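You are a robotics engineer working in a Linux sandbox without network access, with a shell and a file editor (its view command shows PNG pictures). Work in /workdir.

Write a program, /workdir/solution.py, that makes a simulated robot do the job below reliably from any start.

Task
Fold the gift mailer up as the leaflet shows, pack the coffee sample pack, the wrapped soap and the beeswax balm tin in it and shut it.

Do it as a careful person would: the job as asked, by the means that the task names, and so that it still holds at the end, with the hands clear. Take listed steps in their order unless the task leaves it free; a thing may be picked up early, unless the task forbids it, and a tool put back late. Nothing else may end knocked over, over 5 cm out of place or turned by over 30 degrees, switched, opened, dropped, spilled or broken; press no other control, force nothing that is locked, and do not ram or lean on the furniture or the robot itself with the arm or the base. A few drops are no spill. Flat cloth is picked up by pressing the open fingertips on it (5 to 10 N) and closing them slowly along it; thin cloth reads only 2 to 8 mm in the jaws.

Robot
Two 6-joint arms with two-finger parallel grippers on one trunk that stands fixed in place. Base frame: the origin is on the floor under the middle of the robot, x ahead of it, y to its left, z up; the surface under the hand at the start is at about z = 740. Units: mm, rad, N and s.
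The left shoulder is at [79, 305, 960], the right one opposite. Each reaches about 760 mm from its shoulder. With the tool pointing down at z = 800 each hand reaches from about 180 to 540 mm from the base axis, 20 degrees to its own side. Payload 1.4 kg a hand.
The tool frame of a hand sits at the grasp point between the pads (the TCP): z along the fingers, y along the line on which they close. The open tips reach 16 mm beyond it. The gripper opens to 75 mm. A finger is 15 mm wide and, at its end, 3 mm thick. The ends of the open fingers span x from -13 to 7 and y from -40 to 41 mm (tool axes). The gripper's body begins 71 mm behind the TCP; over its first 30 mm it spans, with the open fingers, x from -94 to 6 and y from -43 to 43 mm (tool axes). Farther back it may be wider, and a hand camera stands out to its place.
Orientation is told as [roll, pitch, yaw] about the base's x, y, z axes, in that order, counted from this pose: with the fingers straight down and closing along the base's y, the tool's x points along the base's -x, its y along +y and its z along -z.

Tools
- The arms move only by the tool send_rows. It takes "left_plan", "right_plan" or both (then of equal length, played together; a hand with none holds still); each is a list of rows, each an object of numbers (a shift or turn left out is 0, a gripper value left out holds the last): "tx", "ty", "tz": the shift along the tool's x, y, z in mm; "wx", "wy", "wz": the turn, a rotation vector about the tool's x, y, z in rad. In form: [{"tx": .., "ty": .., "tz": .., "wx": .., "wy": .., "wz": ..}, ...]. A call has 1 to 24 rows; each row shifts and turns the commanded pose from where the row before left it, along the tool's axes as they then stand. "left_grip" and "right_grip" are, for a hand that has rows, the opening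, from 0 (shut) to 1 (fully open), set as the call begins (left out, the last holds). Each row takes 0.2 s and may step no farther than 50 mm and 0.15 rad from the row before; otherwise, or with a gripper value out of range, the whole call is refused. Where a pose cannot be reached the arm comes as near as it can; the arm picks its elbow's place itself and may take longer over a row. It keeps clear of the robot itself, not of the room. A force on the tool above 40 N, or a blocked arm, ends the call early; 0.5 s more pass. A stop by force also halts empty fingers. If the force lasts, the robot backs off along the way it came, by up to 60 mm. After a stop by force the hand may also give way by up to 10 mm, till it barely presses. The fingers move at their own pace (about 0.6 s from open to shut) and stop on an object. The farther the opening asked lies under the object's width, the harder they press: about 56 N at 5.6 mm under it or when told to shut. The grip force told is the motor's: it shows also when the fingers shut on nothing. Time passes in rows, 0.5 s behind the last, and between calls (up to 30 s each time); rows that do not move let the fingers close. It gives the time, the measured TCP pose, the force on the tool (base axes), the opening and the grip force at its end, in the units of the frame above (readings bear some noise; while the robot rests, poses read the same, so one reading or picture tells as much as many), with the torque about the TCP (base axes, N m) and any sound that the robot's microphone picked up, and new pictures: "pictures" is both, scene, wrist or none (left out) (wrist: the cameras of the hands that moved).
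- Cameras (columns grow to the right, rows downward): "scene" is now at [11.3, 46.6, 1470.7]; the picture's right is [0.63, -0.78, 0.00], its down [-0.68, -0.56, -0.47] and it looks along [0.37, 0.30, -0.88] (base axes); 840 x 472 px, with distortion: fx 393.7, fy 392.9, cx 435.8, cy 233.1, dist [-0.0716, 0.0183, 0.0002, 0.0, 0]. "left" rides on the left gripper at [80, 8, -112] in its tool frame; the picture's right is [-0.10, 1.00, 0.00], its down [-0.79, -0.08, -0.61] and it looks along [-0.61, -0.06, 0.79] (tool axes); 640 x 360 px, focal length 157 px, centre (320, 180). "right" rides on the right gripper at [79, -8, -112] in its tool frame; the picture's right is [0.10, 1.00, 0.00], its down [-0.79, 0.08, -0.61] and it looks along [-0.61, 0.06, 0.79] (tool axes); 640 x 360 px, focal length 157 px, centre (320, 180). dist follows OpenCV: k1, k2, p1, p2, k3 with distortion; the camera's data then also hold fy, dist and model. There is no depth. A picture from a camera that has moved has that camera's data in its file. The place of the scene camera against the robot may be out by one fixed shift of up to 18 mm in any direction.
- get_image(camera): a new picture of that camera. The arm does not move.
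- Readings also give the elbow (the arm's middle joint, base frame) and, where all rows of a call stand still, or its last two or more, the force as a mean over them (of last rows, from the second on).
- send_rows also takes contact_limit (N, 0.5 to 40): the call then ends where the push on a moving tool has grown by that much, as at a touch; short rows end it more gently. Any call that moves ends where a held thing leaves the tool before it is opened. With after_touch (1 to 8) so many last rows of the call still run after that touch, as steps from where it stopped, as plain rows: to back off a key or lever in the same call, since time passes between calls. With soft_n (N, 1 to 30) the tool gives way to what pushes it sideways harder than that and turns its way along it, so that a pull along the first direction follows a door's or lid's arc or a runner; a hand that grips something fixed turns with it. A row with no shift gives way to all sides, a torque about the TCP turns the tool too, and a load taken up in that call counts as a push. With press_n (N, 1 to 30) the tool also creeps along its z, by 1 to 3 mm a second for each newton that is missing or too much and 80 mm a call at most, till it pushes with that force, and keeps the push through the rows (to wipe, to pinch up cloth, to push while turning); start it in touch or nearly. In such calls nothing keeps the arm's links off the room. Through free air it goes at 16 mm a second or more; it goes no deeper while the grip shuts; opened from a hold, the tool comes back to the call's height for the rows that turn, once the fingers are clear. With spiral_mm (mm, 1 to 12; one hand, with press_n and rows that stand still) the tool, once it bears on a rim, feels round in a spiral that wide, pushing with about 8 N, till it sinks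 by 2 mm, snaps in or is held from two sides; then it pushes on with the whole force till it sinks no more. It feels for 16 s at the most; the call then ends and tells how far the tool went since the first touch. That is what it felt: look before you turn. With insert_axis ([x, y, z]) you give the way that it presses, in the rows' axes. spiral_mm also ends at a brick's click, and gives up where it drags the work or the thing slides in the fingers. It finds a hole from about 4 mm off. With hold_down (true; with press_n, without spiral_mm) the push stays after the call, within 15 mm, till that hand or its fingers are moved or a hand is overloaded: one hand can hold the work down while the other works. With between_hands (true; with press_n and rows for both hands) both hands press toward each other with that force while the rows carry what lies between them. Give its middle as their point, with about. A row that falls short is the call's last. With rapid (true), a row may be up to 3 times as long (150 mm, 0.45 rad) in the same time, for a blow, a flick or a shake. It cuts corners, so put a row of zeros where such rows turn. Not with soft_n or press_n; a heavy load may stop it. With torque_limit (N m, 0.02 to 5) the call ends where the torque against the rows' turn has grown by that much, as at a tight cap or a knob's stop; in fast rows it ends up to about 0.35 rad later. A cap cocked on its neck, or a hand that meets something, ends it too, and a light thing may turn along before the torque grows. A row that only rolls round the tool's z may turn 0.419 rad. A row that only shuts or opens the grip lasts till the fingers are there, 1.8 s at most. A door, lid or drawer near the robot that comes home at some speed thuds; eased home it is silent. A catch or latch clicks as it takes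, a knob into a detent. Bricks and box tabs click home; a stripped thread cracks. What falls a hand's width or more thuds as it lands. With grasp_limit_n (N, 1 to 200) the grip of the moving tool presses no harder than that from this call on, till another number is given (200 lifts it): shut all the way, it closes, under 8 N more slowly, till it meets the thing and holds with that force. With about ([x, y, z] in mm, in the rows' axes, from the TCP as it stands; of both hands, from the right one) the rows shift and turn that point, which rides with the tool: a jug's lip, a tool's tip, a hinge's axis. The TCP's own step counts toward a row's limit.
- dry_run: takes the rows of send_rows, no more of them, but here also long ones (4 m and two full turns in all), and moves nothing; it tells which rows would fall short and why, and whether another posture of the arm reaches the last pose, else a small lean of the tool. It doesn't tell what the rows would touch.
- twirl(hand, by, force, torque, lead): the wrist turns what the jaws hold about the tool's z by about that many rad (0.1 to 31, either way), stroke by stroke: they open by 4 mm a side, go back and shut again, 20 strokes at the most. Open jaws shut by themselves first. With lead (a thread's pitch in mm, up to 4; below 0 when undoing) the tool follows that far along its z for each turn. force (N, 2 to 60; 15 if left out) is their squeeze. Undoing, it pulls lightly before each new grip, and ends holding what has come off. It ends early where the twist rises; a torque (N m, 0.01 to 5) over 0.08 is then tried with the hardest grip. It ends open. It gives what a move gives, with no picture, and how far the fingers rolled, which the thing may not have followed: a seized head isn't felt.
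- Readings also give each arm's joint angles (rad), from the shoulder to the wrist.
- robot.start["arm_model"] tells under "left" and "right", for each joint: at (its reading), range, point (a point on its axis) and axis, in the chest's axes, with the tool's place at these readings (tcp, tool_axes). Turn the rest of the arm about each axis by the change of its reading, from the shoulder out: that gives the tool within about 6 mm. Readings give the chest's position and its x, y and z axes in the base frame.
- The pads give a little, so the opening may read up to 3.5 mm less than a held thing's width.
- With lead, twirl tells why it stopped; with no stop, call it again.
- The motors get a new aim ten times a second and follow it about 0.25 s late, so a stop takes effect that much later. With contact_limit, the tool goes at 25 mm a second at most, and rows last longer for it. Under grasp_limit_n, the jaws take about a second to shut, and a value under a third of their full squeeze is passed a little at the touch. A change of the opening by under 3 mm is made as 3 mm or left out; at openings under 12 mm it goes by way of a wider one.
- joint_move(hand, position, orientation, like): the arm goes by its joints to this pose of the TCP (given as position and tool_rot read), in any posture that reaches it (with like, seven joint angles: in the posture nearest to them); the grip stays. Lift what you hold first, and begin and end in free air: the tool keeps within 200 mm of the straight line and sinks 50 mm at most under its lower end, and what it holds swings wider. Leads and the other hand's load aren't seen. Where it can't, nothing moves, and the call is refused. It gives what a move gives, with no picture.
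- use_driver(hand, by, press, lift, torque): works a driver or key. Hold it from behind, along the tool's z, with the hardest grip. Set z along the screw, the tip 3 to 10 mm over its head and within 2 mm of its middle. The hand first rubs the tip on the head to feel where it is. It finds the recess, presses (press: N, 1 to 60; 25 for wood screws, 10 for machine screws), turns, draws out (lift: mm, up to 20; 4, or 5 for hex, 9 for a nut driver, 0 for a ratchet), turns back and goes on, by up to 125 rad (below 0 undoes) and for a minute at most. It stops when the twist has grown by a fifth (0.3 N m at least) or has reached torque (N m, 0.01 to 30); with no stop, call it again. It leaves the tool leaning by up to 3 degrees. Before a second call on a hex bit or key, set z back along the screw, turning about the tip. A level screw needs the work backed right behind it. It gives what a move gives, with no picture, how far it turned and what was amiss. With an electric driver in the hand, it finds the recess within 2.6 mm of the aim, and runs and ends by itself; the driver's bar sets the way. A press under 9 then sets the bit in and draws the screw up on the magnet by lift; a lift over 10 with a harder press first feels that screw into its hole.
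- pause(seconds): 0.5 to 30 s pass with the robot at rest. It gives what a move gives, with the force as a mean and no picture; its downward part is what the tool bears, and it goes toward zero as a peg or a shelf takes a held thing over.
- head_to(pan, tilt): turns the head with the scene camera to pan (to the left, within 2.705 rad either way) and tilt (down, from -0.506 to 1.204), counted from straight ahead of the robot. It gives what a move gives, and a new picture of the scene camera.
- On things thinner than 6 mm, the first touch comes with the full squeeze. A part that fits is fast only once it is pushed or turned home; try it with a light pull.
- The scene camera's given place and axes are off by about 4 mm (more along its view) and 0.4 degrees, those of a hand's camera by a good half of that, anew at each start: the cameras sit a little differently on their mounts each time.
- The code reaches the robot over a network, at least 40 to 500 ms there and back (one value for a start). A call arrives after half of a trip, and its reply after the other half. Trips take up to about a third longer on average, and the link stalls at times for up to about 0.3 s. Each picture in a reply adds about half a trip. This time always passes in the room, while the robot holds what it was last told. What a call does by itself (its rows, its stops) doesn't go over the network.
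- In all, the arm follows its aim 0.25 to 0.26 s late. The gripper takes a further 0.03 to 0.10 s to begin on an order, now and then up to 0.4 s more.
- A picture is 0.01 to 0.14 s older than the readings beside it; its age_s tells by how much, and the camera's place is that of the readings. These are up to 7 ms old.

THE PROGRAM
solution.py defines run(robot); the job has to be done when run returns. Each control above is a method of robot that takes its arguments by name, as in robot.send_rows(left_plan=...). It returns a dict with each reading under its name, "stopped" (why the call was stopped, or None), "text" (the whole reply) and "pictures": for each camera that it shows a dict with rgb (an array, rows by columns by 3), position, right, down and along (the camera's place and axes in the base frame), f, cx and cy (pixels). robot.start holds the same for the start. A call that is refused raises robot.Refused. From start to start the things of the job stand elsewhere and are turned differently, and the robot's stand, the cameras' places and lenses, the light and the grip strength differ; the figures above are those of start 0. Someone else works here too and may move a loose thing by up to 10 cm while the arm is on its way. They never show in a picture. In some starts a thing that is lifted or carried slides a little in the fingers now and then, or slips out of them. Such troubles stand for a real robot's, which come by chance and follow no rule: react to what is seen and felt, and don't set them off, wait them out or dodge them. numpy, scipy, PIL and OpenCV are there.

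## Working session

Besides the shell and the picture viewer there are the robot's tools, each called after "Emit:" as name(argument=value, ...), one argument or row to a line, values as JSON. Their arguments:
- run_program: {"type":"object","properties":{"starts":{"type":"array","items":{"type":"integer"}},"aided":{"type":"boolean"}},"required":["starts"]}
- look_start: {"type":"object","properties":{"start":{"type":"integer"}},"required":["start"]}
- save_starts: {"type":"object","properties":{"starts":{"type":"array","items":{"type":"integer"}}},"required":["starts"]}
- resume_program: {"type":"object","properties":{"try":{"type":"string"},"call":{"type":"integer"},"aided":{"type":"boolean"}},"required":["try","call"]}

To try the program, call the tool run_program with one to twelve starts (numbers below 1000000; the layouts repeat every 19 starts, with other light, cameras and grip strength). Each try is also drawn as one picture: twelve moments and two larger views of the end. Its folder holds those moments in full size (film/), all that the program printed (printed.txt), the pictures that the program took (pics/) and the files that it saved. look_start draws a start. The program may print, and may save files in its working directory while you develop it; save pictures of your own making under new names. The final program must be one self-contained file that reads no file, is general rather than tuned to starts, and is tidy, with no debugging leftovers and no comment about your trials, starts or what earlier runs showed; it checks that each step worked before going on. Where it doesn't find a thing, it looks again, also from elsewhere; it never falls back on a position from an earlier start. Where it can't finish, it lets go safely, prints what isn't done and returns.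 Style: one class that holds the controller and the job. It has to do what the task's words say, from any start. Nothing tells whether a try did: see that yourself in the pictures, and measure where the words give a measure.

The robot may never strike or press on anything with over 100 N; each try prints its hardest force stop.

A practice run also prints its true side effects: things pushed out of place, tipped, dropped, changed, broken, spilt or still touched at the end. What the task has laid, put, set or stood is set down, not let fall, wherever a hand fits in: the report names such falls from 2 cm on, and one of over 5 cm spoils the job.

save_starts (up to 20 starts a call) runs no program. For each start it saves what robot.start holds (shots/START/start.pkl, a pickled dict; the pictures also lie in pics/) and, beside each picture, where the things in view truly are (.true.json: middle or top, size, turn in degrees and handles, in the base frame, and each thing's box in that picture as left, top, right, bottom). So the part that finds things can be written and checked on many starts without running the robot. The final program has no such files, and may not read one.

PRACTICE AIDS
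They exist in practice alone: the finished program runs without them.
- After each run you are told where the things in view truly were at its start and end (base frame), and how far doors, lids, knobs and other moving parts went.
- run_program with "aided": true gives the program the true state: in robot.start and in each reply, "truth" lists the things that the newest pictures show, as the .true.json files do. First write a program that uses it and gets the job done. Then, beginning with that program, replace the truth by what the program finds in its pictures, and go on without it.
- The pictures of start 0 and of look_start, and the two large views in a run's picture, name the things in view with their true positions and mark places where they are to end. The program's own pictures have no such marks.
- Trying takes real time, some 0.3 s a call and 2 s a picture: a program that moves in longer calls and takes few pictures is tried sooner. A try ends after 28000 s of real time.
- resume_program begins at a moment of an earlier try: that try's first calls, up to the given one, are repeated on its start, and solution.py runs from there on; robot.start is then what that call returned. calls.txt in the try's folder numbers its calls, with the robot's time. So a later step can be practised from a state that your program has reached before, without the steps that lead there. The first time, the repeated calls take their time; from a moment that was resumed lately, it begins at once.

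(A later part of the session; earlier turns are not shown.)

```bash
cd /workdir && cat src/c_sight.py src/d_find.py | head -430
```

```text
    # ---- Seeing the mailer

    def trace_blank(self):
        """Maps the panels of the flat blank and sets points along their outlines."""
        self.panel_map = np.full((1024, 1024), -1, np.int8)
        for index, (*_, outline) in enumerate(PANELS.values()):
            cv2.fillPoly(self.panel_map, [np.int32(np.round(np.array(outline) * 2 + 512))], index)
        names, rim = list(PANELS), []
        for index, (name, (parent, _, _, outline)) in enumerate(PANELS.items()):
            corners = np.array(outline, float)
            for a, b in zip(corners, np.roll(corners, -1, 0)):
                normal = unit((b - a)[::-1] * (1, -1))
                normal *= -np.sign(cv2.pointPolygonTest(np.float32(corners), tuple((a + b) / 2 + normal), True))
                count = int(np.linalg.norm(b - a) / 5 + .3)
                for point in a + np.outer(np.arange(count) + .5, b - a) / max(count, 1):
                    beyond = self.panel_at(point + 1.2 * normal)
                    joined = beyond >= 0 and (names[beyond] == parent or PANELS[names[beyond]][0] == name)
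                    rim.append((*point, *normal, index, beyond if joined else -1))
        self.rim = np.array(rim)
        self.carried = np.eye(len(names), dtype=bool)           # [panel, crease]: does the crease move the panel?
        for index, name in enumerate(names[1:], 1):
            self.carried[index] |= self.carried[names.index(PANELS[name][0])]

    def panel_at(self, points):
        cells = np.clip(np.round(points * 2 + 512), 0, 1023).astype(int)
        return self.panel_map[cells[..., 1], cells[..., 0]]

    def shoot(self, name):
        """Takes a picture and prepares it for fitting."""
        return self.develop(name, self.robot.get_image(camera=name)['pictures'][name])

    def develop(self, name, picture):
        shot = dict(name=name, rgb=picture['rgb'], place=np.array(picture['position'], float),
                    axes=np.array([picture[k] for k in ('right', 'down', 'along')], float),
                    focal=vec(picture['f'], picture.get('fy', picture['f'])), centre=vec(picture['cx'], picture['cy']),
                    dist=picture.get('dist', (0, 0)))
        if name in HANDS:
            place, axes = self.mount[name]
            tool = shot['axes'].T @ axes
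            shot['q'] = self.inverse(name, shot['place'] - tool @ place, tool)[0]
        logs = np.log(cv2.GaussianBlur(picture['rgb'].astype(np.float32), (0, 0), .7) + 10)
        shot['tones'] = logs @ np.float32([[.4, 1.3, 0], [.5, 0, 2], [.1, -1.3, -2]]) - self.cast.get(name, 0)
        shot['slopes'] = [cv2.Sobel(shot['tones'], -1, *order, scale=1 / 8) for order in ((1, 0), (0, 1))]
        shot['hidden'] = self.arm_mask(self.corrected(shot))
        return shot

    def balance(self, shot):
        """Learns a camera's colour cast from the flat blank."""
        camera = self.corrected(shot)
        pixels = project(camera, self.to_world([[(x, y, CARD) for x in range(-60, 61, 10) for y in range(-80, 200, 10)]]))[0]
        shown = cv2.remap(1 - camera['hidden'], np.float32(pixels), None, cv2.INTER_NEAREST) > 0
        if shot['name'] not in self.cast and shown.sum() > 60 and self['back wall'] < 30:
            self.cast[shot['name']] = np.float32(np.median(sampled(shot['tones'], pixels)[shown], 0) - KRAFT)
            shot['tones'] -= self.cast[shot['name']]

    def corrected(self, shot):
        """The picture with its camera where that is thought to be."""
        name, place, axes = shot['name'], shot['place'], shot['axes']
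        if name in HANDS:
            tcp, tool = self.forward(name, shot['q'] + np.radians(self[name]))[:2]
            place, axes = tcp + tool @ self.mount[name][0], self.mount[name][1] @ tool.T
        shift, turn = self[name + ' camera'].reshape(2, 3)
        return dict(shot, place=place + shift @ axes, axes=Rotation.from_rotvec(np.radians(turn)).as_matrix().T @ axes)

    def arm_mask(self, camera):
        """Where the robot itself shows in a picture."""
        mask = np.zeros(camera['rgb'].shape[:2], np.uint8)
        parts = [np.array([(x, y, PLATFORM[1]) for x in (0, PLATFORM[0] + 8) for y in (-380, 380)])]
        for hand in HANDS:
            q = self.posture(hand)
            tcp, tool = self.forward(hand, q)[:2]
            finger = FINGER + Y * self.reading[hand + '_opening'] / 2
            own = [finger[:8], finger[4:], finger[:8] * (1, -1, 1), finger[4:] * (1, -1, 1), BODY]
            parts += [tcp + part @ tool.T for part in own + [BRACKET] * (hand != camera['name'])]
            if hand != camera['name']:
                large = SPHERES[:, 4] > 20
                for pixel, depth, radius in zip(*project(camera, self.spheres(hand, q)[large]), SPHERES[large, 4]):
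                    if depth > 60:
                        cv2.circle(mask, np.int32(pixel), int(1.3 * radius * camera['focal'][0] / depth), 1, -1)
        for part in parts[camera['name'] in HANDS:]:
            pixels, depth = project(camera, part)
            if (depth > 15).sum() > 2:
                cv2.fillConvexPoly(mask, cv2.convexHull(np.int32(pixels[depth > 15])), 1)
        return cv2.dilate(mask, np.ones((7, 7), np.uint8))

    def first_hit(self, eye, points, frames, spared):
        """How far behind each point the ray from the eye first meets a panel other than the spared one."""
        rays = points - eye
        nearest = np.full(len(points), np.inf)
        for index, (turn, shift) in enumerate(frames.values()):
            origin, ray = (eye - shift) @ turn, rays @ turn
            for face in (0, CARD):
                reach = (face - origin[2]) / (ray[:, 2] + 1e-9)
                hit = (self.panel_at(origin[:2] + reach[:, None] * ray[:, :2]) == index) & (reach > 0)
                nearest = np.where(hit & (spared != index), np.minimum(nearest, reach), nearest)
        return (nearest - 1) * np.linalg.norm(rays, axis=1)

    def edges(self, camera):
        """The points of the card's edges that this camera should see."""
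        frames = self.frames()
        eye = self.to_box(camera['place'])
        panel, joined = self.rim[:, 4:].T.astype(int)
        turns, shifts = (np.array(part) for part in zip(*frames.values()))
        middle = np.einsum('nij,nj->ni', turns[panel, :, :2], self.rim[:, :2]) + shifts[panel]
        outward = np.einsum('nij,nj->ni', turns[panel, :, :2], self.rim[:, 2:4])
        face = turns[panel, :, 2]
        middle += face * CARD / 2
        view = unit(eye - middle)
        side = np.sign((face * view).sum(1, keepdims=True))
        other = turns[joined, :, 2]
        bend = (face * other).sum(1)
        corner = (joined >= 0) & ((other * view).sum(1) * side[:, 0] > .1) & (bend > -.5)   # both faces show
        near = middle + side * np.where(corner[:, None], (face + other) / np.maximum(1 + bend, .5)[:, None], face) * CARD / 2
        far = middle - side * face * CARD / 2
        cut = (joined < 0) & ((outward * view).sum(1) > .1)                                  # the cut edge shows
        kept = ~corner | ((bend < .85) & (panel < joined))
        points, face_points = np.r_[near[kept], far[cut]], np.r_[near[kept], near[cut]]
        outward, face, view, panel = (np.r_[a[kept], a[cut]] for a in (outward, face, view, panel))
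        inner = np.r_[(corner | cut)[kept], np.zeros(cut.sum(), bool)]
        along = np.cross(face, outward)
        across = unit(np.cross(along, view))
        across *= np.sign((across * outward).sum(1, keepdims=True))
        behind = self.first_hit(eye, points + 3 * across, frames, panel)
        seen = (self.first_hit(eye, points, frames, panel) > -2) & (inner | (behind > 4))
        world, ahead, beside, on_face = (self.to_world(p) for p in (points, points + along, points + across, face_points - 4 * outward))
        pixels, depth = project(camera, world)
        tangent = project(camera, ahead)[0] - pixels
        normal = unit(tangent[:, ::-1] * (1, -1))
        normal *= np.sign(((project(camera, beside)[0] - pixels) * normal).sum(1, keepdims=True))
        height, width = camera['hidden'].shape
        cells = np.clip(np.round(pixels), 0, (width - 1, height - 1)).astype(int)
        seen &= (depth > 30) & (pixels > 4).all(1) & (pixels < (width - 5, height - 5)).all(1)
        seen &= camera['hidden'][cells[:, 1], cells[:, 0]] == 0
        weight = np.clip(np.linalg.norm(tangent, axis=1) * 5 / 4, 0, 1) * np.where(inner | np.isfinite(behind), .6, 1)
        crowd = np.exp(-((pixels[:, None] - pixels[seen]) ** 2).sum(2) / 8) @ weight[seen]
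        weight /= np.maximum(crowd / 1.4, 1)                    # edges that fall together count once
        inset = ((project(camera, on_face)[0] - pixels) * normal).sum(1)
        return dict(points=world[seen], along=(ahead - world)[seen], pixels=pixels[seen], normal=normal[seen], panel=panel[seen],
                    weight=weight[seen], inset=inset[seen], outer=(~inner & np.isinf(behind))[seen])

    def edge_slopes(self, camera, edges):
        """How many pixels each point moves across its edge for a unit change of each unknown."""
        points, name = edges['points'], camera['name']
        pull = np.stack([((project(camera, points + step / 2)[0] - project(camera, points - step / 2)[0])
                          * edges['normal']).sum(1) for step in np.eye(3)], 1)
        twist = np.cross(points, pull)

        def about(axes, pivots):
            return np.radians(twist @ axes.T - pull @ np.cross(axes, pivots).T)

        slopes = np.zeros((len(points), len(self.state)))
        slopes[:, SLOT['box']] = np.c_[pull[:, :2], about(UP[None], self.to_world((0, 0, 0)))]
        slopes[:, SLOT['table']] = pull[:, 2:]
        slopes[:, SLOT[name + ' camera']] = -np.c_[pull @ camera['axes'].T, about(camera['axes'], camera['place'])]
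        if name in HANDS:
            _, _, pivots, axes = self.forward(name, camera['q'] + np.radians(self[name]))
            slopes[:, SLOT[name]] = -about(axes, pivots)
        frames = self.frames()
        axes = np.array([frames[crease][0] @ vec(*PANELS[crease][2], 0) for crease in CREASES]) @ self.heading().T
        pivots = self.to_world([frames[c][0] @ vec(*PANELS[c][1], CARD / 2) + frames[c][1] for c in CREASES])
        slopes[:, -len(CREASES):] = about(axes, pivots) * self.carried[edges['panel'], 1:]
        return slopes

    def cardness(self, tones):
        """Near 1 for the colours of kraft card, near 0 for others."""
        bright, warm, yellow = np.moveaxis(tones, -1, 0)
        palest = np.clip(.03 - .5 * bright, -.1, .12)           # strong light washes the colour out
        hue = (yellow + .13) / np.maximum(warm + .15, .1)
        return (np.clip((warm - palest) / .15, 0, 1) * np.clip((2.2 - warm) / .4, 0, 1)
                * np.clip((hue - .52) / .12, 0, 1) * np.clip((1.4 - hue) / .15, 0, 1))

    def evidence(self, camera, edges, offsets):
        """For each point and offset across its edge, how much the picture looks like the card's edge there (0 to 1)."""
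        normal = edges['normal'][:, None]
        line = edges['pixels'][:, None] + offsets[:, None] * normal
        du, dv = (sampled(slope, line) for slope in camera['slopes'])
        across = np.linalg.norm(du * normal[..., :1] + dv * normal[..., 1:], axis=2)
        along = np.linalg.norm(du * normal[..., 1:] - dv * normal[..., :1], axis=2)
        strength = np.maximum(across - .7 * along - .008, 0)
        inside = sampled(camera['tones'], line + np.minimum(edges['inset'], -1.5)[:, None, None] * normal)
        crest = across / (cv2.dilate(across, np.ones((1, 9), np.uint8)) + 1e-6)
        contrast = np.linalg.norm(inside - sampled(camera['tones'], line + 2.5 * normal), axis=2)
        apart = np.where(edges['outer'][:, None], np.clip(contrast / .2, .2, 1), 1)     # a crease is no outline
        return strength / (strength + .03) * crest ** 2 * self.cardness(inside) * apart

    def fit(self, shots):
        """Moves the estimate so that the card's edges lie on those in the pictures.
        Tells how much they speak for it, and the share of the edges that match."""
        prior = self.state.copy()
        spreads, basis = np.linalg.eigh(self.covariance)
        root = basis * np.sqrt(np.maximum(spreads, 0))
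        change = np.zeros(len(prior))                           # in units of the spread
        for reach, blur in ((45, 3), (16, 1.5), (4, .7), (2.5, .5), (2, .5)):
            offsets = np.arange(-reach, reach + .1, .5)
            slopes, evidence, weight = [], [], []
            for camera in map(self.corrected, shots):
                edges = self.edges(camera)
                if len(edges['weight']) > 5:
                    slopes.append(self.edge_slopes(camera, edges) @ root)
                    evidence.append(self.evidence(camera, edges, offsets))
                    weight.append(edges['weight'])
            if not slopes:
                return 0, 0
            slopes, evidence, weight = (np.concatenate(part) for part in (slopes, evidence, weight))
            if reach > 5:
                change = change + self.likeliest(slopes, evidence, weight, change, blur)
            else:
                change, information = self.nearest(slopes, evidence, weight, change, offsets, blur)
            self.state = prior + root @ change
        self.covariance = root @ np.linalg.inv(information) @ root.T
        matches = evidence.max(1)
        return weight @ (np.minimum(matches, .6) - .3) - change @ change / 8, np.average(matches > .3, weights=weight)

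    def likeliest(self, slopes, evidence, weight, change, blur):
        """Searches widely, by drawing guesses and narrowing in on the best of them."""
        kernel = np.exp(-(np.arange(-12, 13) / 2 / blur) ** 2 / 2)
        padded = np.pad(evidence, ((0, 0), (13, 13)))
        table = np.max([k * padded[:, i:i + evidence.shape[1] + 2] for i, k in enumerate(kernel)], 0)
        _, sizes, basis = np.linalg.svd(slopes / np.sqrt(len(slopes)), full_matrices=False)
        basis = basis[sizes > .3 * blur]
        if not len(basis):
            return 0
        moves, start = np.float32(2 * basis @ slopes.T), basis @ change
        rows = np.arange(len(table)) * table.shape[1]
        guesses = 1.3 * self.random.normal(size=(3000, len(basis))) - start
        guesses[0] = 0
        for _ in range(7):
            cells = np.clip(np.float32(guesses) @ moves + table.shape[1] / 2, 0, table.shape[1] - 1).astype(int)
            score = .5 * table.ravel()[cells + rows] @ weight - ((guesses + start) ** 2).sum(1) / 2
            best = guesses[np.argsort(-score)[:40]]
            picks = best[self.random.integers(40, size=(3, 700))]
            guesses = np.r_[best, picks[0] + .5 * (picks[1] - picks[2])]
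        return best[0] @ basis

    def nearest(self, slopes, evidence, weight, change, offsets, blur):
        """Least squares on the edge that lies nearest to each point."""
        peak = (evidence * np.exp(-(offsets / offsets[-1]) ** 2)).argmax(1)
        window = evidence ** 2 * (np.abs(offsets - offsets[peak, None]) < 1.1)
        target = window @ offsets / (window.sum(1) + 1e-9)
        weight = weight * evidence[np.arange(len(peak)), peak] * .25
        step = np.zeros(len(change))
        for _ in range(4):
            trust = weight / (1 + ((target - slopes @ step) / (2 * blur)) ** 2)
            information = slopes.T @ (slopes * trust[:, None]) + np.eye(len(change))
            step = np.linalg.solve(information, slopes.T @ (trust * target) - change)
        return change + step, information


    # ---- Finding things

    def chart(self, camera, centre, reach, step):
        """A picture's tones on a level square round the centre, rows along x, and where the picture shows them."""
        ticks = np.arange(-reach, reach + 1) * step
        pixels, depth = project(camera, centre + ticks[:, None, None] * X + ticks[:, None] * Y)
        shown = cv2.remap(1 - camera['hidden'], np.float32(pixels), None, cv2.INTER_NEAREST) * (depth > 30)
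        return sampled(camera['tones'], pixels), shown

    def ridges(self, camera, centre, reach):
        """A chart of the picture's edges, as vectors at twice the bearing of their normals."""
        tones, shown = self.chart(camera, centre, reach, CELL)
        slope = ((cv2.Sobel(tones, -1, 0, 1) + 1j * cv2.Sobel(tones, -1, 1, 0)) ** 2).sum(2) / 64
        size = np.sqrt(np.abs(slope))
        slope *= cv2.erode(shown, np.ones((3, 3))) / (size + 1e-6) / (size + .04)
        return cv2.GaussianBlur(np.float32(np.dstack([slope.real, slope.imag])), (0, 0), 1.3)

    def search_mailer(self, shot, yaws, radius):
        """Slides the mailer's outline over the scene picture at these yaws and fits it at the best places."""
        state, covariance = self.state.copy(), self.covariance.copy()
        camera, centre = self.corrected(shot), self.to_world((0, 0, CARD))
        ridges = self.ridges(camera, centre, int((radius + 260) / CELL))
        guesses = []
        for yaw in yaws:
            self.state[SLOT['box']] = *centre[:2], yaw
            edges = self.edges(dict(camera, hidden=0 * camera['hidden']))
            low = edges['points'][:, 2] < TABLE + 70
            here, ahead = (level(onto(camera, points[low], centre[2]) - centre)
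                           for points in (edges['points'], edges['points'] + edges['along']))
            score, shift = overlay(ridges, here, ahead - here, edges['weight'][low])
            guesses.append((score, centre[0] + shift.real, centre[1] + shift.imag, yaw))
        guesses, fits = np.array(sorted(guesses, reverse=True))[:, 1:], []
        while len(guesses) and len(fits) < 3:
            self.state, self.covariance = state.copy(), covariance.copy()
            self.expect('box', guesses[0], (6, 6, 3))
            fits.append((*self.fit([shot]), self.state, self.covariance))
            guesses = guesses[np.linalg.norm(guesses - guesses[0], axis=1) > 15]
        _, share, self.state, self.covariance = max(fits, key=lambda fit: fit[0])
        return share

    def look(self, *cameras, shift=1.5):
        """Brings the estimate up to date; shift is how far the mailer may have been moved since the last look."""
        shots = [self.shoot(name) for name in cameras]
        for name in HANDS:
            self.doubt(name, .15)
        if self.explain(shots, (shift, 20)) < .6:
            raise Setback('the mailer does not show where it should be')
        for shot in shots:
            self.balance(shot)
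        return shots

    def explain(self, shots, shifts):
        """Fits the pictures, with ever more doubt about the mailer's place. Tells the share of edges that match."""
        state, covariance = self.state, self.covariance
        for shift in shifts:
            self.state, self.covariance = state.copy(), covariance.copy()
            self.doubt('box', (shift, shift, shift / 2))
            share = self.fit(shots)[1]
            if share >= .6:
                return share
        self.state, self.covariance = state, covariance
        return share

    def reconsider(self, shots, creases):
        """Tries other angles for the creases, together and one by one, and keeps those that match the pictures best."""
        best = self.state.copy(), self.covariance.copy()
        record, share = np.add(self.fit(shots), (1, 0))
        fitted = self.state, self.covariance
        for group in [creases] * (len(creases) > 1) + [[crease] for crease in creases]:
            state, covariance = best
            for angle in (4, 22, 40, 58, 76, 94):
                self.state, self.covariance = state.copy(), covariance.copy()
                for crease in group:
                    self.expect(crease, angle, 8)
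                prior = self.state.copy(), self.covariance.copy()
                result = self.fit(shots)
                if result[0] > record:
                    (record, share), best, fitted = result, prior, (self.state, self.covariance)
        self.state, self.covariance = fitted
        return share

    def survey(self, creases=()):
        """Takes the hands aside and finds out where the mailer is and how these creases stand."""
        for crease in ('front wall', 'back wall', 'lid', 'tuck flap'):
            self.doubt(crease, 5 if self[crease] > 10 and len(self.locked) < 2 else 1)
        for hand in HANDS:
            self.doubt(hand, .15)
        state, covariance = self.state, self.covariance
        for poses, pan in (WATCHING, None), (PARKED, PANS[1]), (PARKED, PANS[2]), (WATCHING, PANS[0]):
            self.park(poses)
            if pan is not None:
                self.turn_head(pan)
            shots = [self.shoot(name) for name in ('scene',) + HANDS * bool(creases)]
            for span, loose in (0, creases), (40, creases), (180, creases), (40, CREASES):
                self.state, self.covariance = state.copy(), covariance.copy()
                self.doubt('box', (12, 12, 6))
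                if span:
                    self.search_mailer(shots[0], self['box'][2] + np.arange(-span, span, 4), 200)
                if self.reconsider(shots, loose) > .72:
                    return
        self.state, self.covariance = state, covariance
        raise Setback('the mailer is not to be seen')

    def turn_head(self, pan):
        self.note(self.robot.head_to(pan=pan, tilt=1.05))

    def spot(self, name, shot, centre, radius, step):
        """Looks for one of the goods round the centre of its top. Tells how well, where and how turned it shows."""
        size, weights, _ = GOODS[name]
        is_round = size[0] == size[1]
        camera, half = self.corrected(shot), int(72 / step)
        seen, shown = self.chart(camera, centre, half + int(radius / step), step)
        likeness = np.float32(np.clip(seen @ weights[:3] + weights[3], 0, 1) * shown)
        likeness = cv2.morphologyEx(likeness, cv2.MORPH_CLOSE, np.ones((int(5 / step) * 2 + 1,) * 2))
        foot = level(onto(camera, centre - THICK * UP, centre[2]) - centre)
        outline = size[0] / 2 * np.exp(2j * np.pi * np.arange(32) / 32) if is_round else rectangle(*size)
        results = []
        for bearing in [0] if is_round else range(0, 180, 3):
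            top = outline * np.exp(1j * np.radians(bearing))
            face, whole = np.zeros((2, 2 * half + 1, 2 * half + 1), np.float32)
            for mask, points in (face, top), (whole, np.r_[top, top + foot]):
                paint(mask, .96 * points / step + half * (1 + 1j), 1)
                mask[:] = cv2.GaussianBlur(mask, (0, 0), 1.5 / step)
            around = cv2.GaussianBlur(whole, (0, 0), 9 / step) * (1 - whole) ** 2
            score, place = peak(cv2.matchTemplate(likeness, face / face.sum() - around / around.sum(), cv2.TM_CCORR))
            results.append((score, *place, bearing))
        score, x, y, bearing = max(results)
        return score, centre + step * vec(x, y, 0), bearing

    def find_goods(self, shot):
        """Looks for the goods on their board. Tells whether they all showed."""
        centre, radius = vec(430, -30, TABLE + BOARD[2] + THICK), 330
        for name in sorted(GOODS, key=lambda name: -GOODS[name][1][2]):
            score, place, bearing = self.spot(name, shot, centre, radius, 2.)
            if score < .6:
                return False
            if radius > 190:
                centre, radius = place, 190
            self.goods[name] = place, bearing
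        return True

    def map_table(self, shot):
        """Maps how far each place of the table is from the board, the white leaflet and large things of vivid colour."""
        self.overview = {key: shot[key] for key in ('name', 'place', 'axes')}, self.gaze(shot)
        tones, shown = self.chart(self.corrected(shot), vec(*MAP[:2], TABLE), 150, MAP[2])
        grey = (tones[..., 1:] < .3).all(2) & (shown > 0)
        grey[:130] = False                                      # the robot's own arms are white, too
        white = np.uint8(grey & (tones[..., 0] > np.percentile(np.r_[tones[grey, 0], .4], 85) - .2))
        vivid = np.uint8((tones[..., 2] - .6 * tones[..., 1] > .5) & (shown > 0))
        leaflet, clutter, board = np.zeros((3, *white.shape), np.uint8)
        for taken, mask, least in (leaflet, white, 1500), (clutter, vivid, 400):
            for outline in cv2.findContours(cv2.morphologyEx(mask, cv2.MORPH_OPEN, np.ones((2, 2))), 0, 2)[0]:
                if cv2.contourArea(outline) > least:
                    cv2.fillConvexPoly(taken, cv2.convexHull(outline), 1)
        paint(board, self.cells(self.board[0] + self.board[1] * rectangle(BOARD[0] + 8, BOARD[1])), 1)
        for name, taken in ('leaflet', leaflet), ('clutter', clutter), ('board', board):
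            inside, outside = (np.minimum(cv2.distanceTransform(part, cv2.DIST_L2, 5), 300) for part in (taken, 1 - taken))
            self.free[name] = MAP[2] * (outside - inside)

    def gaze(self, shot):
        """Where a picture's middle is thought to lie on the table."""
        camera = self.corrected(shot)
        return level(onto(camera, camera['place'] + 100 * camera['axes'][2], TABLE))

    def cells(self, places):
        """Cells of the map, which shifts with what has been learnt about the scene camera since it was made."""
        shot, gaze = self.overview
        return (places + gaze - self.gaze(shot) - complex(*MAP[:2])) / MAP[2] + 150 * (1 + 1j)
```

```bash
cd /workdir && cat src/dev.py y/base.py y/main.py mk.py lg.sh pk.sh
```

```text
import pickle, base64, time, traceback
np.set_printoptions(precision=1, suppress=True, linewidth=200)
_print=print
def print(*a,**k):
    t=' '.join(map(str,a))
    with open('dev.txt','a') as f: f.write(t+'\n')
    if t.startswith(('Could','NOT','Traceback','Not','DONE')) or 'Error' in t: _print(t)
def short(n): return ''.join(w[0] for w in n.split())
class Counter:
    def __init__(s,r,n=0): s.r=r;s.n=n;s.start=r.start;s.Refused=r.Refused;s.truth={};s.log=[];s.ways=[];s.see(r.start);s.last=None
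    def see(s,d):
        s.fresh={t['name'].replace('gift mailer ',''):t for t in d.get('truth',[])};s.truth.update(s.fresh)
    def __getattr__(s,k):
        f=getattr(s.r,k)
        def g(**kw):
            d=f(**kw);s.n+=1
            if d.get('pictures'): s.see(d);s.last=d
            x=[l for l in d['text'].split('\n') if not l.startswith(('t:','left_','right_','chest','head','stops so far')) and 'joints allow' not in l and 'picture' not in l and 'camera' not in l]
            if x and k!='get_image': print('!!',s.n,[l[:110] for l in x])
            return d
        return g
class Dev(MailerJob):
    stage=''
    def true_box(s):
        T=s.robot.fresh
        if 'gift mailer' not in T: return None
        PV={n:PANELS[n][1] for n in('front wall','back wall','left outer wall','right outer wall') if n in T}
        A=np.array([(0,0)]+list(PV.values()),float);B=np.array([T['gift mailer']['centre'][:2]]+[T[n]['pivot'][:2] for n in PV],float)
        a=A-A.mean(0);c=B-B.mean(0)
        y=np.degrees(np.arctan2((a[:,0]*c[:,1]-a[:,1]*c[:,0]).sum(),(a*c).sum())) if len(A)>3 else T['gift mailer']['yaw']
        return np.r_[B.mean(0)-turned(UP,y)[:2,:2]@A.mean(0),y]
    def tstr(s,full=False):
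        b=s.true_box();T=s.robot.fresh;o=''
        if b is not None:
            e=s['box']-b;e[2]=(e[2]+180)%360-180;o=f"box {b.round()} err {e}"+(f" tilt {T['gift mailer']['tilt']}" if T['gift mailer']['tilt'] else '')
        return o+' '+' '.join(f"{short(n)}={T[n]['now']:.0f}"+(f"({s[n]:.0f})" if abs(T[n]['now']-s[n])>3 else '') for n in CREASES if n in T and (abs(T[n]['now']-s[n])>3 or full and abs(T[n]['now'])>2))
    def shoot(s,name):
        sh=MailerJob.shoot(s,name);p=dict(s.robot.last['pictures'][name]);p['rgb']=cv2.imencode('.png',p['rgb'])[1]
        s.robot.log.append(dict(n=s.robot.n,stage=s.stage,name=name,picture=p,truth=s.robot.fresh,box=s.true_box(),state=s.state.copy(),cov=s.covariance.astype(np.float32),cast=dict(getattr(s,'cast',{})),reading={k:v for k,v in s.reading.items() if k not in('pictures','truth','arm_model')}))
        return sh
    def check(s,name):
        st={k:v for k,v in s.__dict__.items() if k not in('robot','reading','panel_map','troubles')}
        pickle.dump((s.robot.n,st),open(f'ck_{name}.pkl','wb'));print('== checkpoint',name,s.robot.n,s.tstr(True))
exec(DEVX)
def run(robot):
    if STATE:
        n,st=pickle.loads(base64.b64decode(STATE));j=Dev.__new__(Dev);j.__dict__.update(st);j.robot=Counter(robot,n);j.reading=robot.start;j.troubles=Setback,robot.Refused;j.trace_blank()
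    else: j=Dev(Counter(robot))
    try: main(j)
    except Exception: print(traceback.format_exc()[-900:])
    finally: pickle.dump(j.robot.log,open('log.pkl','wb'));pickle.dump(j.robot.ways,open('ways.pkl','wb'))
def _look(s,*c,**k):
    try: return MailerJob.look(s,*c,**k)
    finally: print(' look',s.robot.n,*[x[0] for x in c],f'{s.share:.2f}',s.tstr())
def _survey(s,*a):
    try: return MailerJob.survey(s,*a)
    finally:
        d=max(np.linalg.norm(s.forward(h,s.joints(h))[0]-s.forward(h,s.aim[h])[0]) for h in HANDS)
        print(' survey',s.robot.n,f'{s.share:.2f}',s.tstr(True),f'DRIFT {d:.0f}' if d>12 else '')
def _explain(s,*a): s.share=MailerJob.explain(s,*a);return s.share
def _recon(s,*a): s.share=MailerJob.reconsider(s,*a);return s.share
Dev.reconsider=_recon
def _solve(s,hand,*way,pad=0.):
    s.robot.ways.append((s.stage,s.robot.n,hand,way,pad));return MailerJob.solve(s,hand,*way,pad=pad)
Dev.look=_look;Dev.survey=_survey;Dev.explain=_explain;Dev.solve=_solve;Dev.share=0;Dev.done=-1
def _play(s,paths,*a,**k):
    MailerJob.play(s,paths,*a,**k)
    if s.peek:
        d=s.robot.get_image(camera='scene');T=s.robot.fresh;b=s.true_box()
        print('  peek',s.robot.n,*[f'{h[0]} {s.tip(h).round()}' for h in paths],b.round() if b is not None else '',f"tilt {T['gift mailer']['tilt']}" if 'gift mailer' in T and T['gift mailer']['tilt'] else '',*[f"{short(n)}={T[n]['now']:.0f}" for n in CREASES if n in T and abs(T[n]['now'])>1.5])
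Dev.play=_play;Dev.peek=False
def _note(s,r):
    MailerJob.note(s,r)
    with open('trace.txt','a') as f: f.write(f"{s.robot.n} l {s.tip('left').round()} r {s.tip('right').round()} {r['left_opening']} {r['right_opening']} {r['left_force']} {r['right_force']}\n")
Dev.note=_note
def main(j):
    j.__dict__.setdefault('packed',set());j.__dict__.setdefault('tries',collections.Counter());j.__dict__.setdefault('count',0)
    if j.done>=0 and not j.__dict__.get('overview'): sh=j.robot.start;c=dict(name='scene',place=vec(0,0,1400),axes=np.diag([1.,-1,-1]));j.overview=c,j.gaze(c)
    try:
        if j.done<0: j.get_ready();j.done=0
        while True:
            i,st=next(((i,st) for i,st in enumerate(j.steps()) if not st[1]),(99,None))
            if i>=STOP: break
            j.stage=st[0];j.peek=i+1 in PEEK;print('--',st[0]);j.advance()
            j.done=next((i for i,st in enumerate(j.steps()) if not st[1]),16)
            j.check(str(j.robot.n))
        print('DONE',j.robot.n,j.reading['t'],{k:v for k,v in j.tries.items() if v>1})
    except Setback as e: print('NOT DONE',e)
PEEK=()
"""mk.py exp.py STOP [run ckname] -> dev solution.py"""
import sys,glob,base64,pickle
s=''.join(open(f).read() for f in sorted(glob.glob('src/[a-y]_*.py')))
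st=''
if len(sys.argv)>3:
    f=glob.glob(f'runs/{sys.argv[3]}*/ck_{sys.argv[4]}.pkl')[0];b=open(f,'rb').read();st=base64.b64encode(b).decode();print(f.split('/')[1],'call',pickle.loads(b)[0])
open('solution.py','w').write(s+f'\nSTOP={sys.argv[2]}\nSTATE={st!r}\n'+open('src/dev.py').read().replace('exec(DEVX)',open(sys.argv[1]).read()))
compile(open('solution.py').read(),'solution.py','exec')
#!/bin/bash
# lg.sh RUN START [from-pattern]: condensed log
awk -v p="${3:-.}" '$0~p{f=1} f' runs/$1_start$2/dev.txt | grep -v "^== check\|^locate\|^tips\|held thing" | awk '!/^ look/ || /\(/ || /tilt/ || / 0\.[0-7]/' | sed 's/box \[ */[/; s/err \[[^]]*\]//; s/\.\( \|\]\)/\1/g' | tr -s ' ' | cut -c1-${4:-150}
#!/bin/bash
# pk.sh RUN: peek trace, one line per move
python3 - "$1" "${2:-0}" "${3:-9999}" <<'P'
import sys,glob,re
f=sorted(glob.glob(f'runs/{sys.argv[1]}*/dev.txt'))[0];out=[];box=None;on=True
for l in open(f):
    l=re.sub(r'\.(?=[ \]])','',l.rstrip());l=re.sub(r' +',' ',l).replace('[ ','[').replace(' ]',']').strip()
    m=re.match(r'(peek|look|survey|!!) (\d+)',l)
    if m: on=int(sys.argv[2])<=int(m[2])<=int(sys.argv[3])
    if not on: continue
    if l.startswith('f '): out[-1]+=' |'+re.sub(r'^f \d+ \[[^]]*\]','',l);continue
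    if l.startswith('peek'):
        b=re.findall(r'(?<![lr]) \[[^]]*\]',l)
        if b and b[0]==box: l=l.replace(box,'')
        elif b: box=b[0]
        l=l[5:]
    out.append(l[:150])
print('\n'.join(out))
P
```

```bash
cd /workdir && ./lg.sh 104 15 | sed -n 1,200p | cut -c1-170
```

```text
-- make room
 survey 5 0.99 [347 152 -101] 
-- prise up the front wall
 survey 14 0.99 [348 158 -42] 
 look 17 l r 0.99 [348 158 -43] 
 survey 23 0.99 [358 177 1] 
 look 25 l 0.99 [358 177 1] 
slid [ -29.3 -104.3 2 ] [-29.4 -44.1 10 ]
edge 52.7 49.7 13.7
 survey 42 0.98 [358 177 1] fw=25 
-- prise up the tuck flap
 look 44 l 1.00 [358 177 1] 
slid [-20.1 246.2 1.9] [-20 191.7 8.9]
edge 46.89999999999998 46.9 15.2
 look 57 l 0.99 [358 177 1] 
 survey 61 0.98 [358 177 1] fw=25 tf=25 
-- raise the walls
 look 63 l 1.00 [358 177 1] 
 look 67 r 1.00 [358 177 1] 
Could not raise the walls this time: the front wall does not fold over.
 survey 95 0.98 [359 185 3] fw=47 tf=25 
-- raise the walls
 look 101 r 0.99 [359 185 3] 
Could not raise the walls this time: the front wall does not fold over.
 survey 125 0.99 [359 189 4] fw=51 tf=25 
-- raise the walls
 look 131 r 0.99 [359 189 4] 
Could not raise the walls this time: the front wall does not fold over.
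 survey 152 0.98 [360 186 3] fw=36 tf=25 
-- raise the walls
 look 158 r 1.00 [360 186 3] 
 look 176 l 0.99 [360 186 3] lfe=-2(-6) rfe=-2(-6)
 survey 198 0.99 [358 198 5] fw=83 bw=79 tf=25 
-- fold in the right ears
 survey 212 0.99 [411 183 -86] tf=25 
ear True [ 59.5 -31.1 19.5]
 look 240 r 0.91 [411 183 -86] fw=75(81)
 look 243 r 0.83 [411 183 -86] fw=75(81)
ear True [60.2 31.9 21.7]
 survey 266 0.97 [411 183 -86] rfe=86(90) rbe=80 
-- fold in the left ears
 look 268 r 0.97 [411 183 -86] rfe=86(90)
 look 272 l 0.99 [411 183 -86] rfe=86(90)
!! 273 ['stopped in row 3 (left hand): the force on the tool passed its limit at 40 N (the readings are from after the ']
 look 275 l 0.94 [416 177 -87] rfe=86(90)
ear True [-59.5 -32 22.8]
 look 294 l 0.93 [441 140 -100] lfe=2(88) rfe=86(90)
 look 297 l 0.95 [441 140 -100] lfe=2(88) rfe=86(90)
ear True [-62.1 37.7 27.3]
 survey 320 0.98 [414 79 -88] fw=75 bw=74 tf=25 rfe=86(89) rbe=80 
-- fold in the left ears
 look 323 l 0.99 [414 79 -88] rfe=86(89)
 survey 333 0.99 [413 178 -87] rfe=86(89) rbe=80 
 look 335 r 0.99 [413 178 -87] rfe=86(89)
 look 339 l 0.98 [413 178 -87] rfe=86(89)
!! 340 ['stopped in row 3 (left hand): the force on the tool passed its limit at 40 N (the readings are from after the ']
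 look 342 l 1.00 [415 177 -87] rfe=86(89)
ear True [-60.3 -32.7 21.3]
 look 361 l 0.92 [437 141 -104] lfe=2(88) rfe=86(89)
 look 364 l 0.97 [437 141 -103] lfe=2(85) rfe=86(89)
ear True [-60.6 34.9 23.9]
 survey 393 0.99 [411 94 -88] fw=75 bw=79 tf=25 rfe=86(89) rbe=80 
-- fold in the left ears
 look 396 l 1.00 [411 94 -88] rfe=86(89)
 survey 406 0.99 [409 177 -87] tf=25 rfe=86(89) rbe=80 
ear True [-58.9 -32.2 21.5]
 look 435 l 0.98 [409 177 -88] fw=73(77)
 look 438 l 0.95 [410 177 -88] fw=73(77)
ear True [-62.1 33.8 24.8]
 survey 460 0.97 [409 177 -87] lfe=92 rfe=86 rbe=80 
-- roll the left side wall
 look 472 l 1.00 [411 175 -88] l=0(4)
square [-28.4 -51.3 40.9]
 look 488 l 0.98 [410 174 -89] lwt=6(-0) liw=5(-0)
!! 502 ['heard: click']
lock [-85.4 5.9 11.3] 9.4 5.5
 survey 513 0.98 [410 176 -91] tf=25 low=90 lwt=81(95) rfe=86 rbe=80 
-- roll the right side wall
 look 515 l 0.99 [410 176 -92] lwt=81(94) liw=98(95)
 look 523 r 0.99 [409 177 -91] lwt=81(94) liw=98(95)
 look 529 r 0.89 [410 177 -90] lwt=81(94) liw=98(95) rwt=5(0) riw=4(0)
!! 543 ['heard: click']
lock [83.4 6.3 5.6] 9.4 4.0
 survey 554 0.98 [410 177 -90] tf=25 low=90 lwt=81(94) liw=98(95) row=90 rwt=84 riw=95 
-- pack the coffee sample pack
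 look 557 l 0.92 [410 177 -90] lwt=81(92)
 survey 567 0.96 [406 87 -85] fw=90 bw=90 tf=25 lwt=81(92) row=90 rwt=84 riw=95 
grip right 36 [268.4 22.1 9.4] 43.6 21.2
 look 590 r s 0.96 [406 87 -86] lwt=81(90)
 survey 603 0.95 [406 87 -86] fw=90 bw=90 tf=25 lwt=81(91) row=90 rwt=84 riw=95 
-- pack the wrapped soap
Could not pack the wrapped soap this time: the wrapped soap has been moved.
 survey 616 0.95 [406 87 -86] fw=90 bw=90 tf=25 lwt=81(91) row=90 rwt=84 riw=95 
-- pack the wrapped soap
grip right 36 [273.5 29.3 8.4] 35.5 23.1
 look 638 r s 0.96 [406 87 -86] lwt=81(90)
 survey 650 0.95 [406 87 -86] fw=90 bw=90 tf=25 lwt=81(90) row=90 rwt=84 riw=95 
-- pack the beeswax balm tin
grip right 36 [ 284.9 -130.8 8.7] 37.7 22.0
 look 674 r s 0.92 [406 87 -86] lwt=81(90)
 survey 686 0.94 [406 87 -86] fw=90 bw=90 tf=25 lwt=81(90) row=90 rwt=84 riw=95 
-- fold in the right wing
 look 688 l 0.99 [406 87 -86] lwt=81(90)
 look 699 r 0.99 [402 88 -86] lwt=81(90)
wing True
 survey 727 0.96 [402 87 -86] fw=90 bw=91 tf=25 lwt=81(89) rlw=90(85) row=90 rwt=84 riw=95 
-- crease the tuck flap
 look 729 l 0.99 [402 87 -86] lwt=81(89) rlw=90(86)
 look 739 r 1.00 [396 88 -86] lwt=81(89) rlw=90(86)
tuck True
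 survey 764 0.97 [395 89 -86] fw=90 bw=91 tf=78 lwt=81(89) rlw=90(86) row=90 rwt=84 riw=95 
-- fold in the left wing
 look 767 l 0.90 [395 89 -86] lwt=81(88) rlw=90(86)
 survey 779 0.96 [406 84 -87] fw=91 bw=91 tf=77 lwt=81(88) rlw=90(86) row=90 rwt=84 riw=95 
 look 781 r 0.97 [406 85 -86] lwt=81(88) rlw=90(86)
 look 790 l 0.89 [406 85 -87] lwt=81(88) rlw=90(86)
!! 801 ['stopped in row 1 (right hand): the arm was blocked; the commanded pose is now the measured one']
!! 804 ['stopped in row 2 (right hand): the arm was blocked; the commanded pose is now the measured one']
!! 806 ['stopped in row 2 (right hand): the arm was blocked; the commanded pose is now the measured one']
wing True
!! 810 ['stopped in row 1 (right hand): the arm was blocked; the commanded pose is now the measured one']
!! 811 ['stopped in row 2 (right hand): the arm was blocked; the commanded pose is now the measured one']
Could not fold in the left wing this time: an arm was stopped.
 survey 822 0.97 [415 88 -82] fw=91 bw=90 tf=73 llw=75 lwt=81(88) rlw=90(86) row=90 rwt=84 riw=95 
-- fold in the left wing
 look 824 r 0.97 [415 88 -82] lwt=81(88) rlw=90(86)
!! 830 ['stopped in row 10 (right hand): the arm was blocked; the commanded pose is now the measured one']
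 look 835 l 0.86 [419 87 -83] tf=71(75) lwt=81(88) rlw=90(86)
!! 841 ['stopped in row 1 (right hand): the arm was blocked; the commanded pose is now the measured one']
!! 844 ['stopped in row 2 (right hand): the arm was blocked; the commanded pose is now the measured one']
!! 845 ['stopped in row 7 (right hand): the arm was blocked; the commanded pose is now the measured one']
Could not fold in the left wing this time: an arm was stopped.
 survey 856 0.96 [427 82 -85] fw=90 bw=90 tf=71 llw=76 lwt=81(88) rlw=83 row=90 rwt=84 riw=95 
-- fold in the left wing
 look 859 l 0.90 [427 82 -85] lwt=81(87)
 survey 870 0.95 [413 86 -85] fw=91 bw=90 tf=71 llw=76 lwt=81(87) rlw=83 row=90 rwt=84 riw=95 
 look 872 r 0.96 [413 86 -85] lwt=81(87)
!! 878 ['stopped in row 10 (right hand): the arm was blocked; the commanded pose is now the measured one']
!! 879 ['stopped in row 10 (right hand): the arm was blocked; the commanded pose is now the measured one']
Could not fold in the left wing this time: an arm was stopped.
 survey 888 0.96 [417 85 -85] fw=90 bw=90 tf=69 llw=76 lwt=81(87) rlw=83 row=90 rwt=84 riw=95 
-- fold in the left wing
 look 890 r 0.96 [417 85 -85] lwt=81(87)
!! 896 ['stopped in row 10 (right hand): the arm was blocked; the commanded pose is now the measured one']
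!! 897 ['stopped in row 10 (right hand): the arm was blocked; the commanded pose is now the measured one']
Could not fold in the left wing this time: an arm was stopped.
 survey 906 0.96 [419 84 -85] fw=90 bw=90 tf=67 llw=76 lwt=81(87) rlw=83 row=90 rwt=84 riw=95 
-- fold in the left wing
 look 908 r 0.97 [419 84 -85] lwt=81(87)
!! 914 ['stopped in row 1 (right hand): the arm was blocked; the commanded pose is now the measured one']
!! 916 ['stopped in row 1 (right hand): the arm was blocked; the commanded pose is now the measured one']
!! 917 ['stopped in row 9 (right hand): the arm was blocked; the commanded pose is now the measured one']
Could not fold in the left wing this time: an arm was stopped.
 survey 926 0.96 [420 84 -86] fw=90 bw=90 tf=65 llw=76 lwt=81(87) rlw=83 row=90 rwt=84 riw=95 
-- fold in the left wing
 look 928 r 0.98 [420 84 -86] lwt=81(87)
!! 934 ['stopped in row 10 (right hand): the arm was blocked; the commanded pose is now the measured one']
!! 935 ['stopped in row 10 (right hand): the arm was blocked; the commanded pose is now the measured one']
Could not fold in the left wing this time: an arm was stopped.
 survey 944 0.97 [420 83 -86] fw=90 bw=90 tf=64 llw=76 lwt=81(87) rlw=83 row=90 rwt=84 riw=95 
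-- fold in the left wing
NOT DONE six tries to fold in the left wing have failed
```

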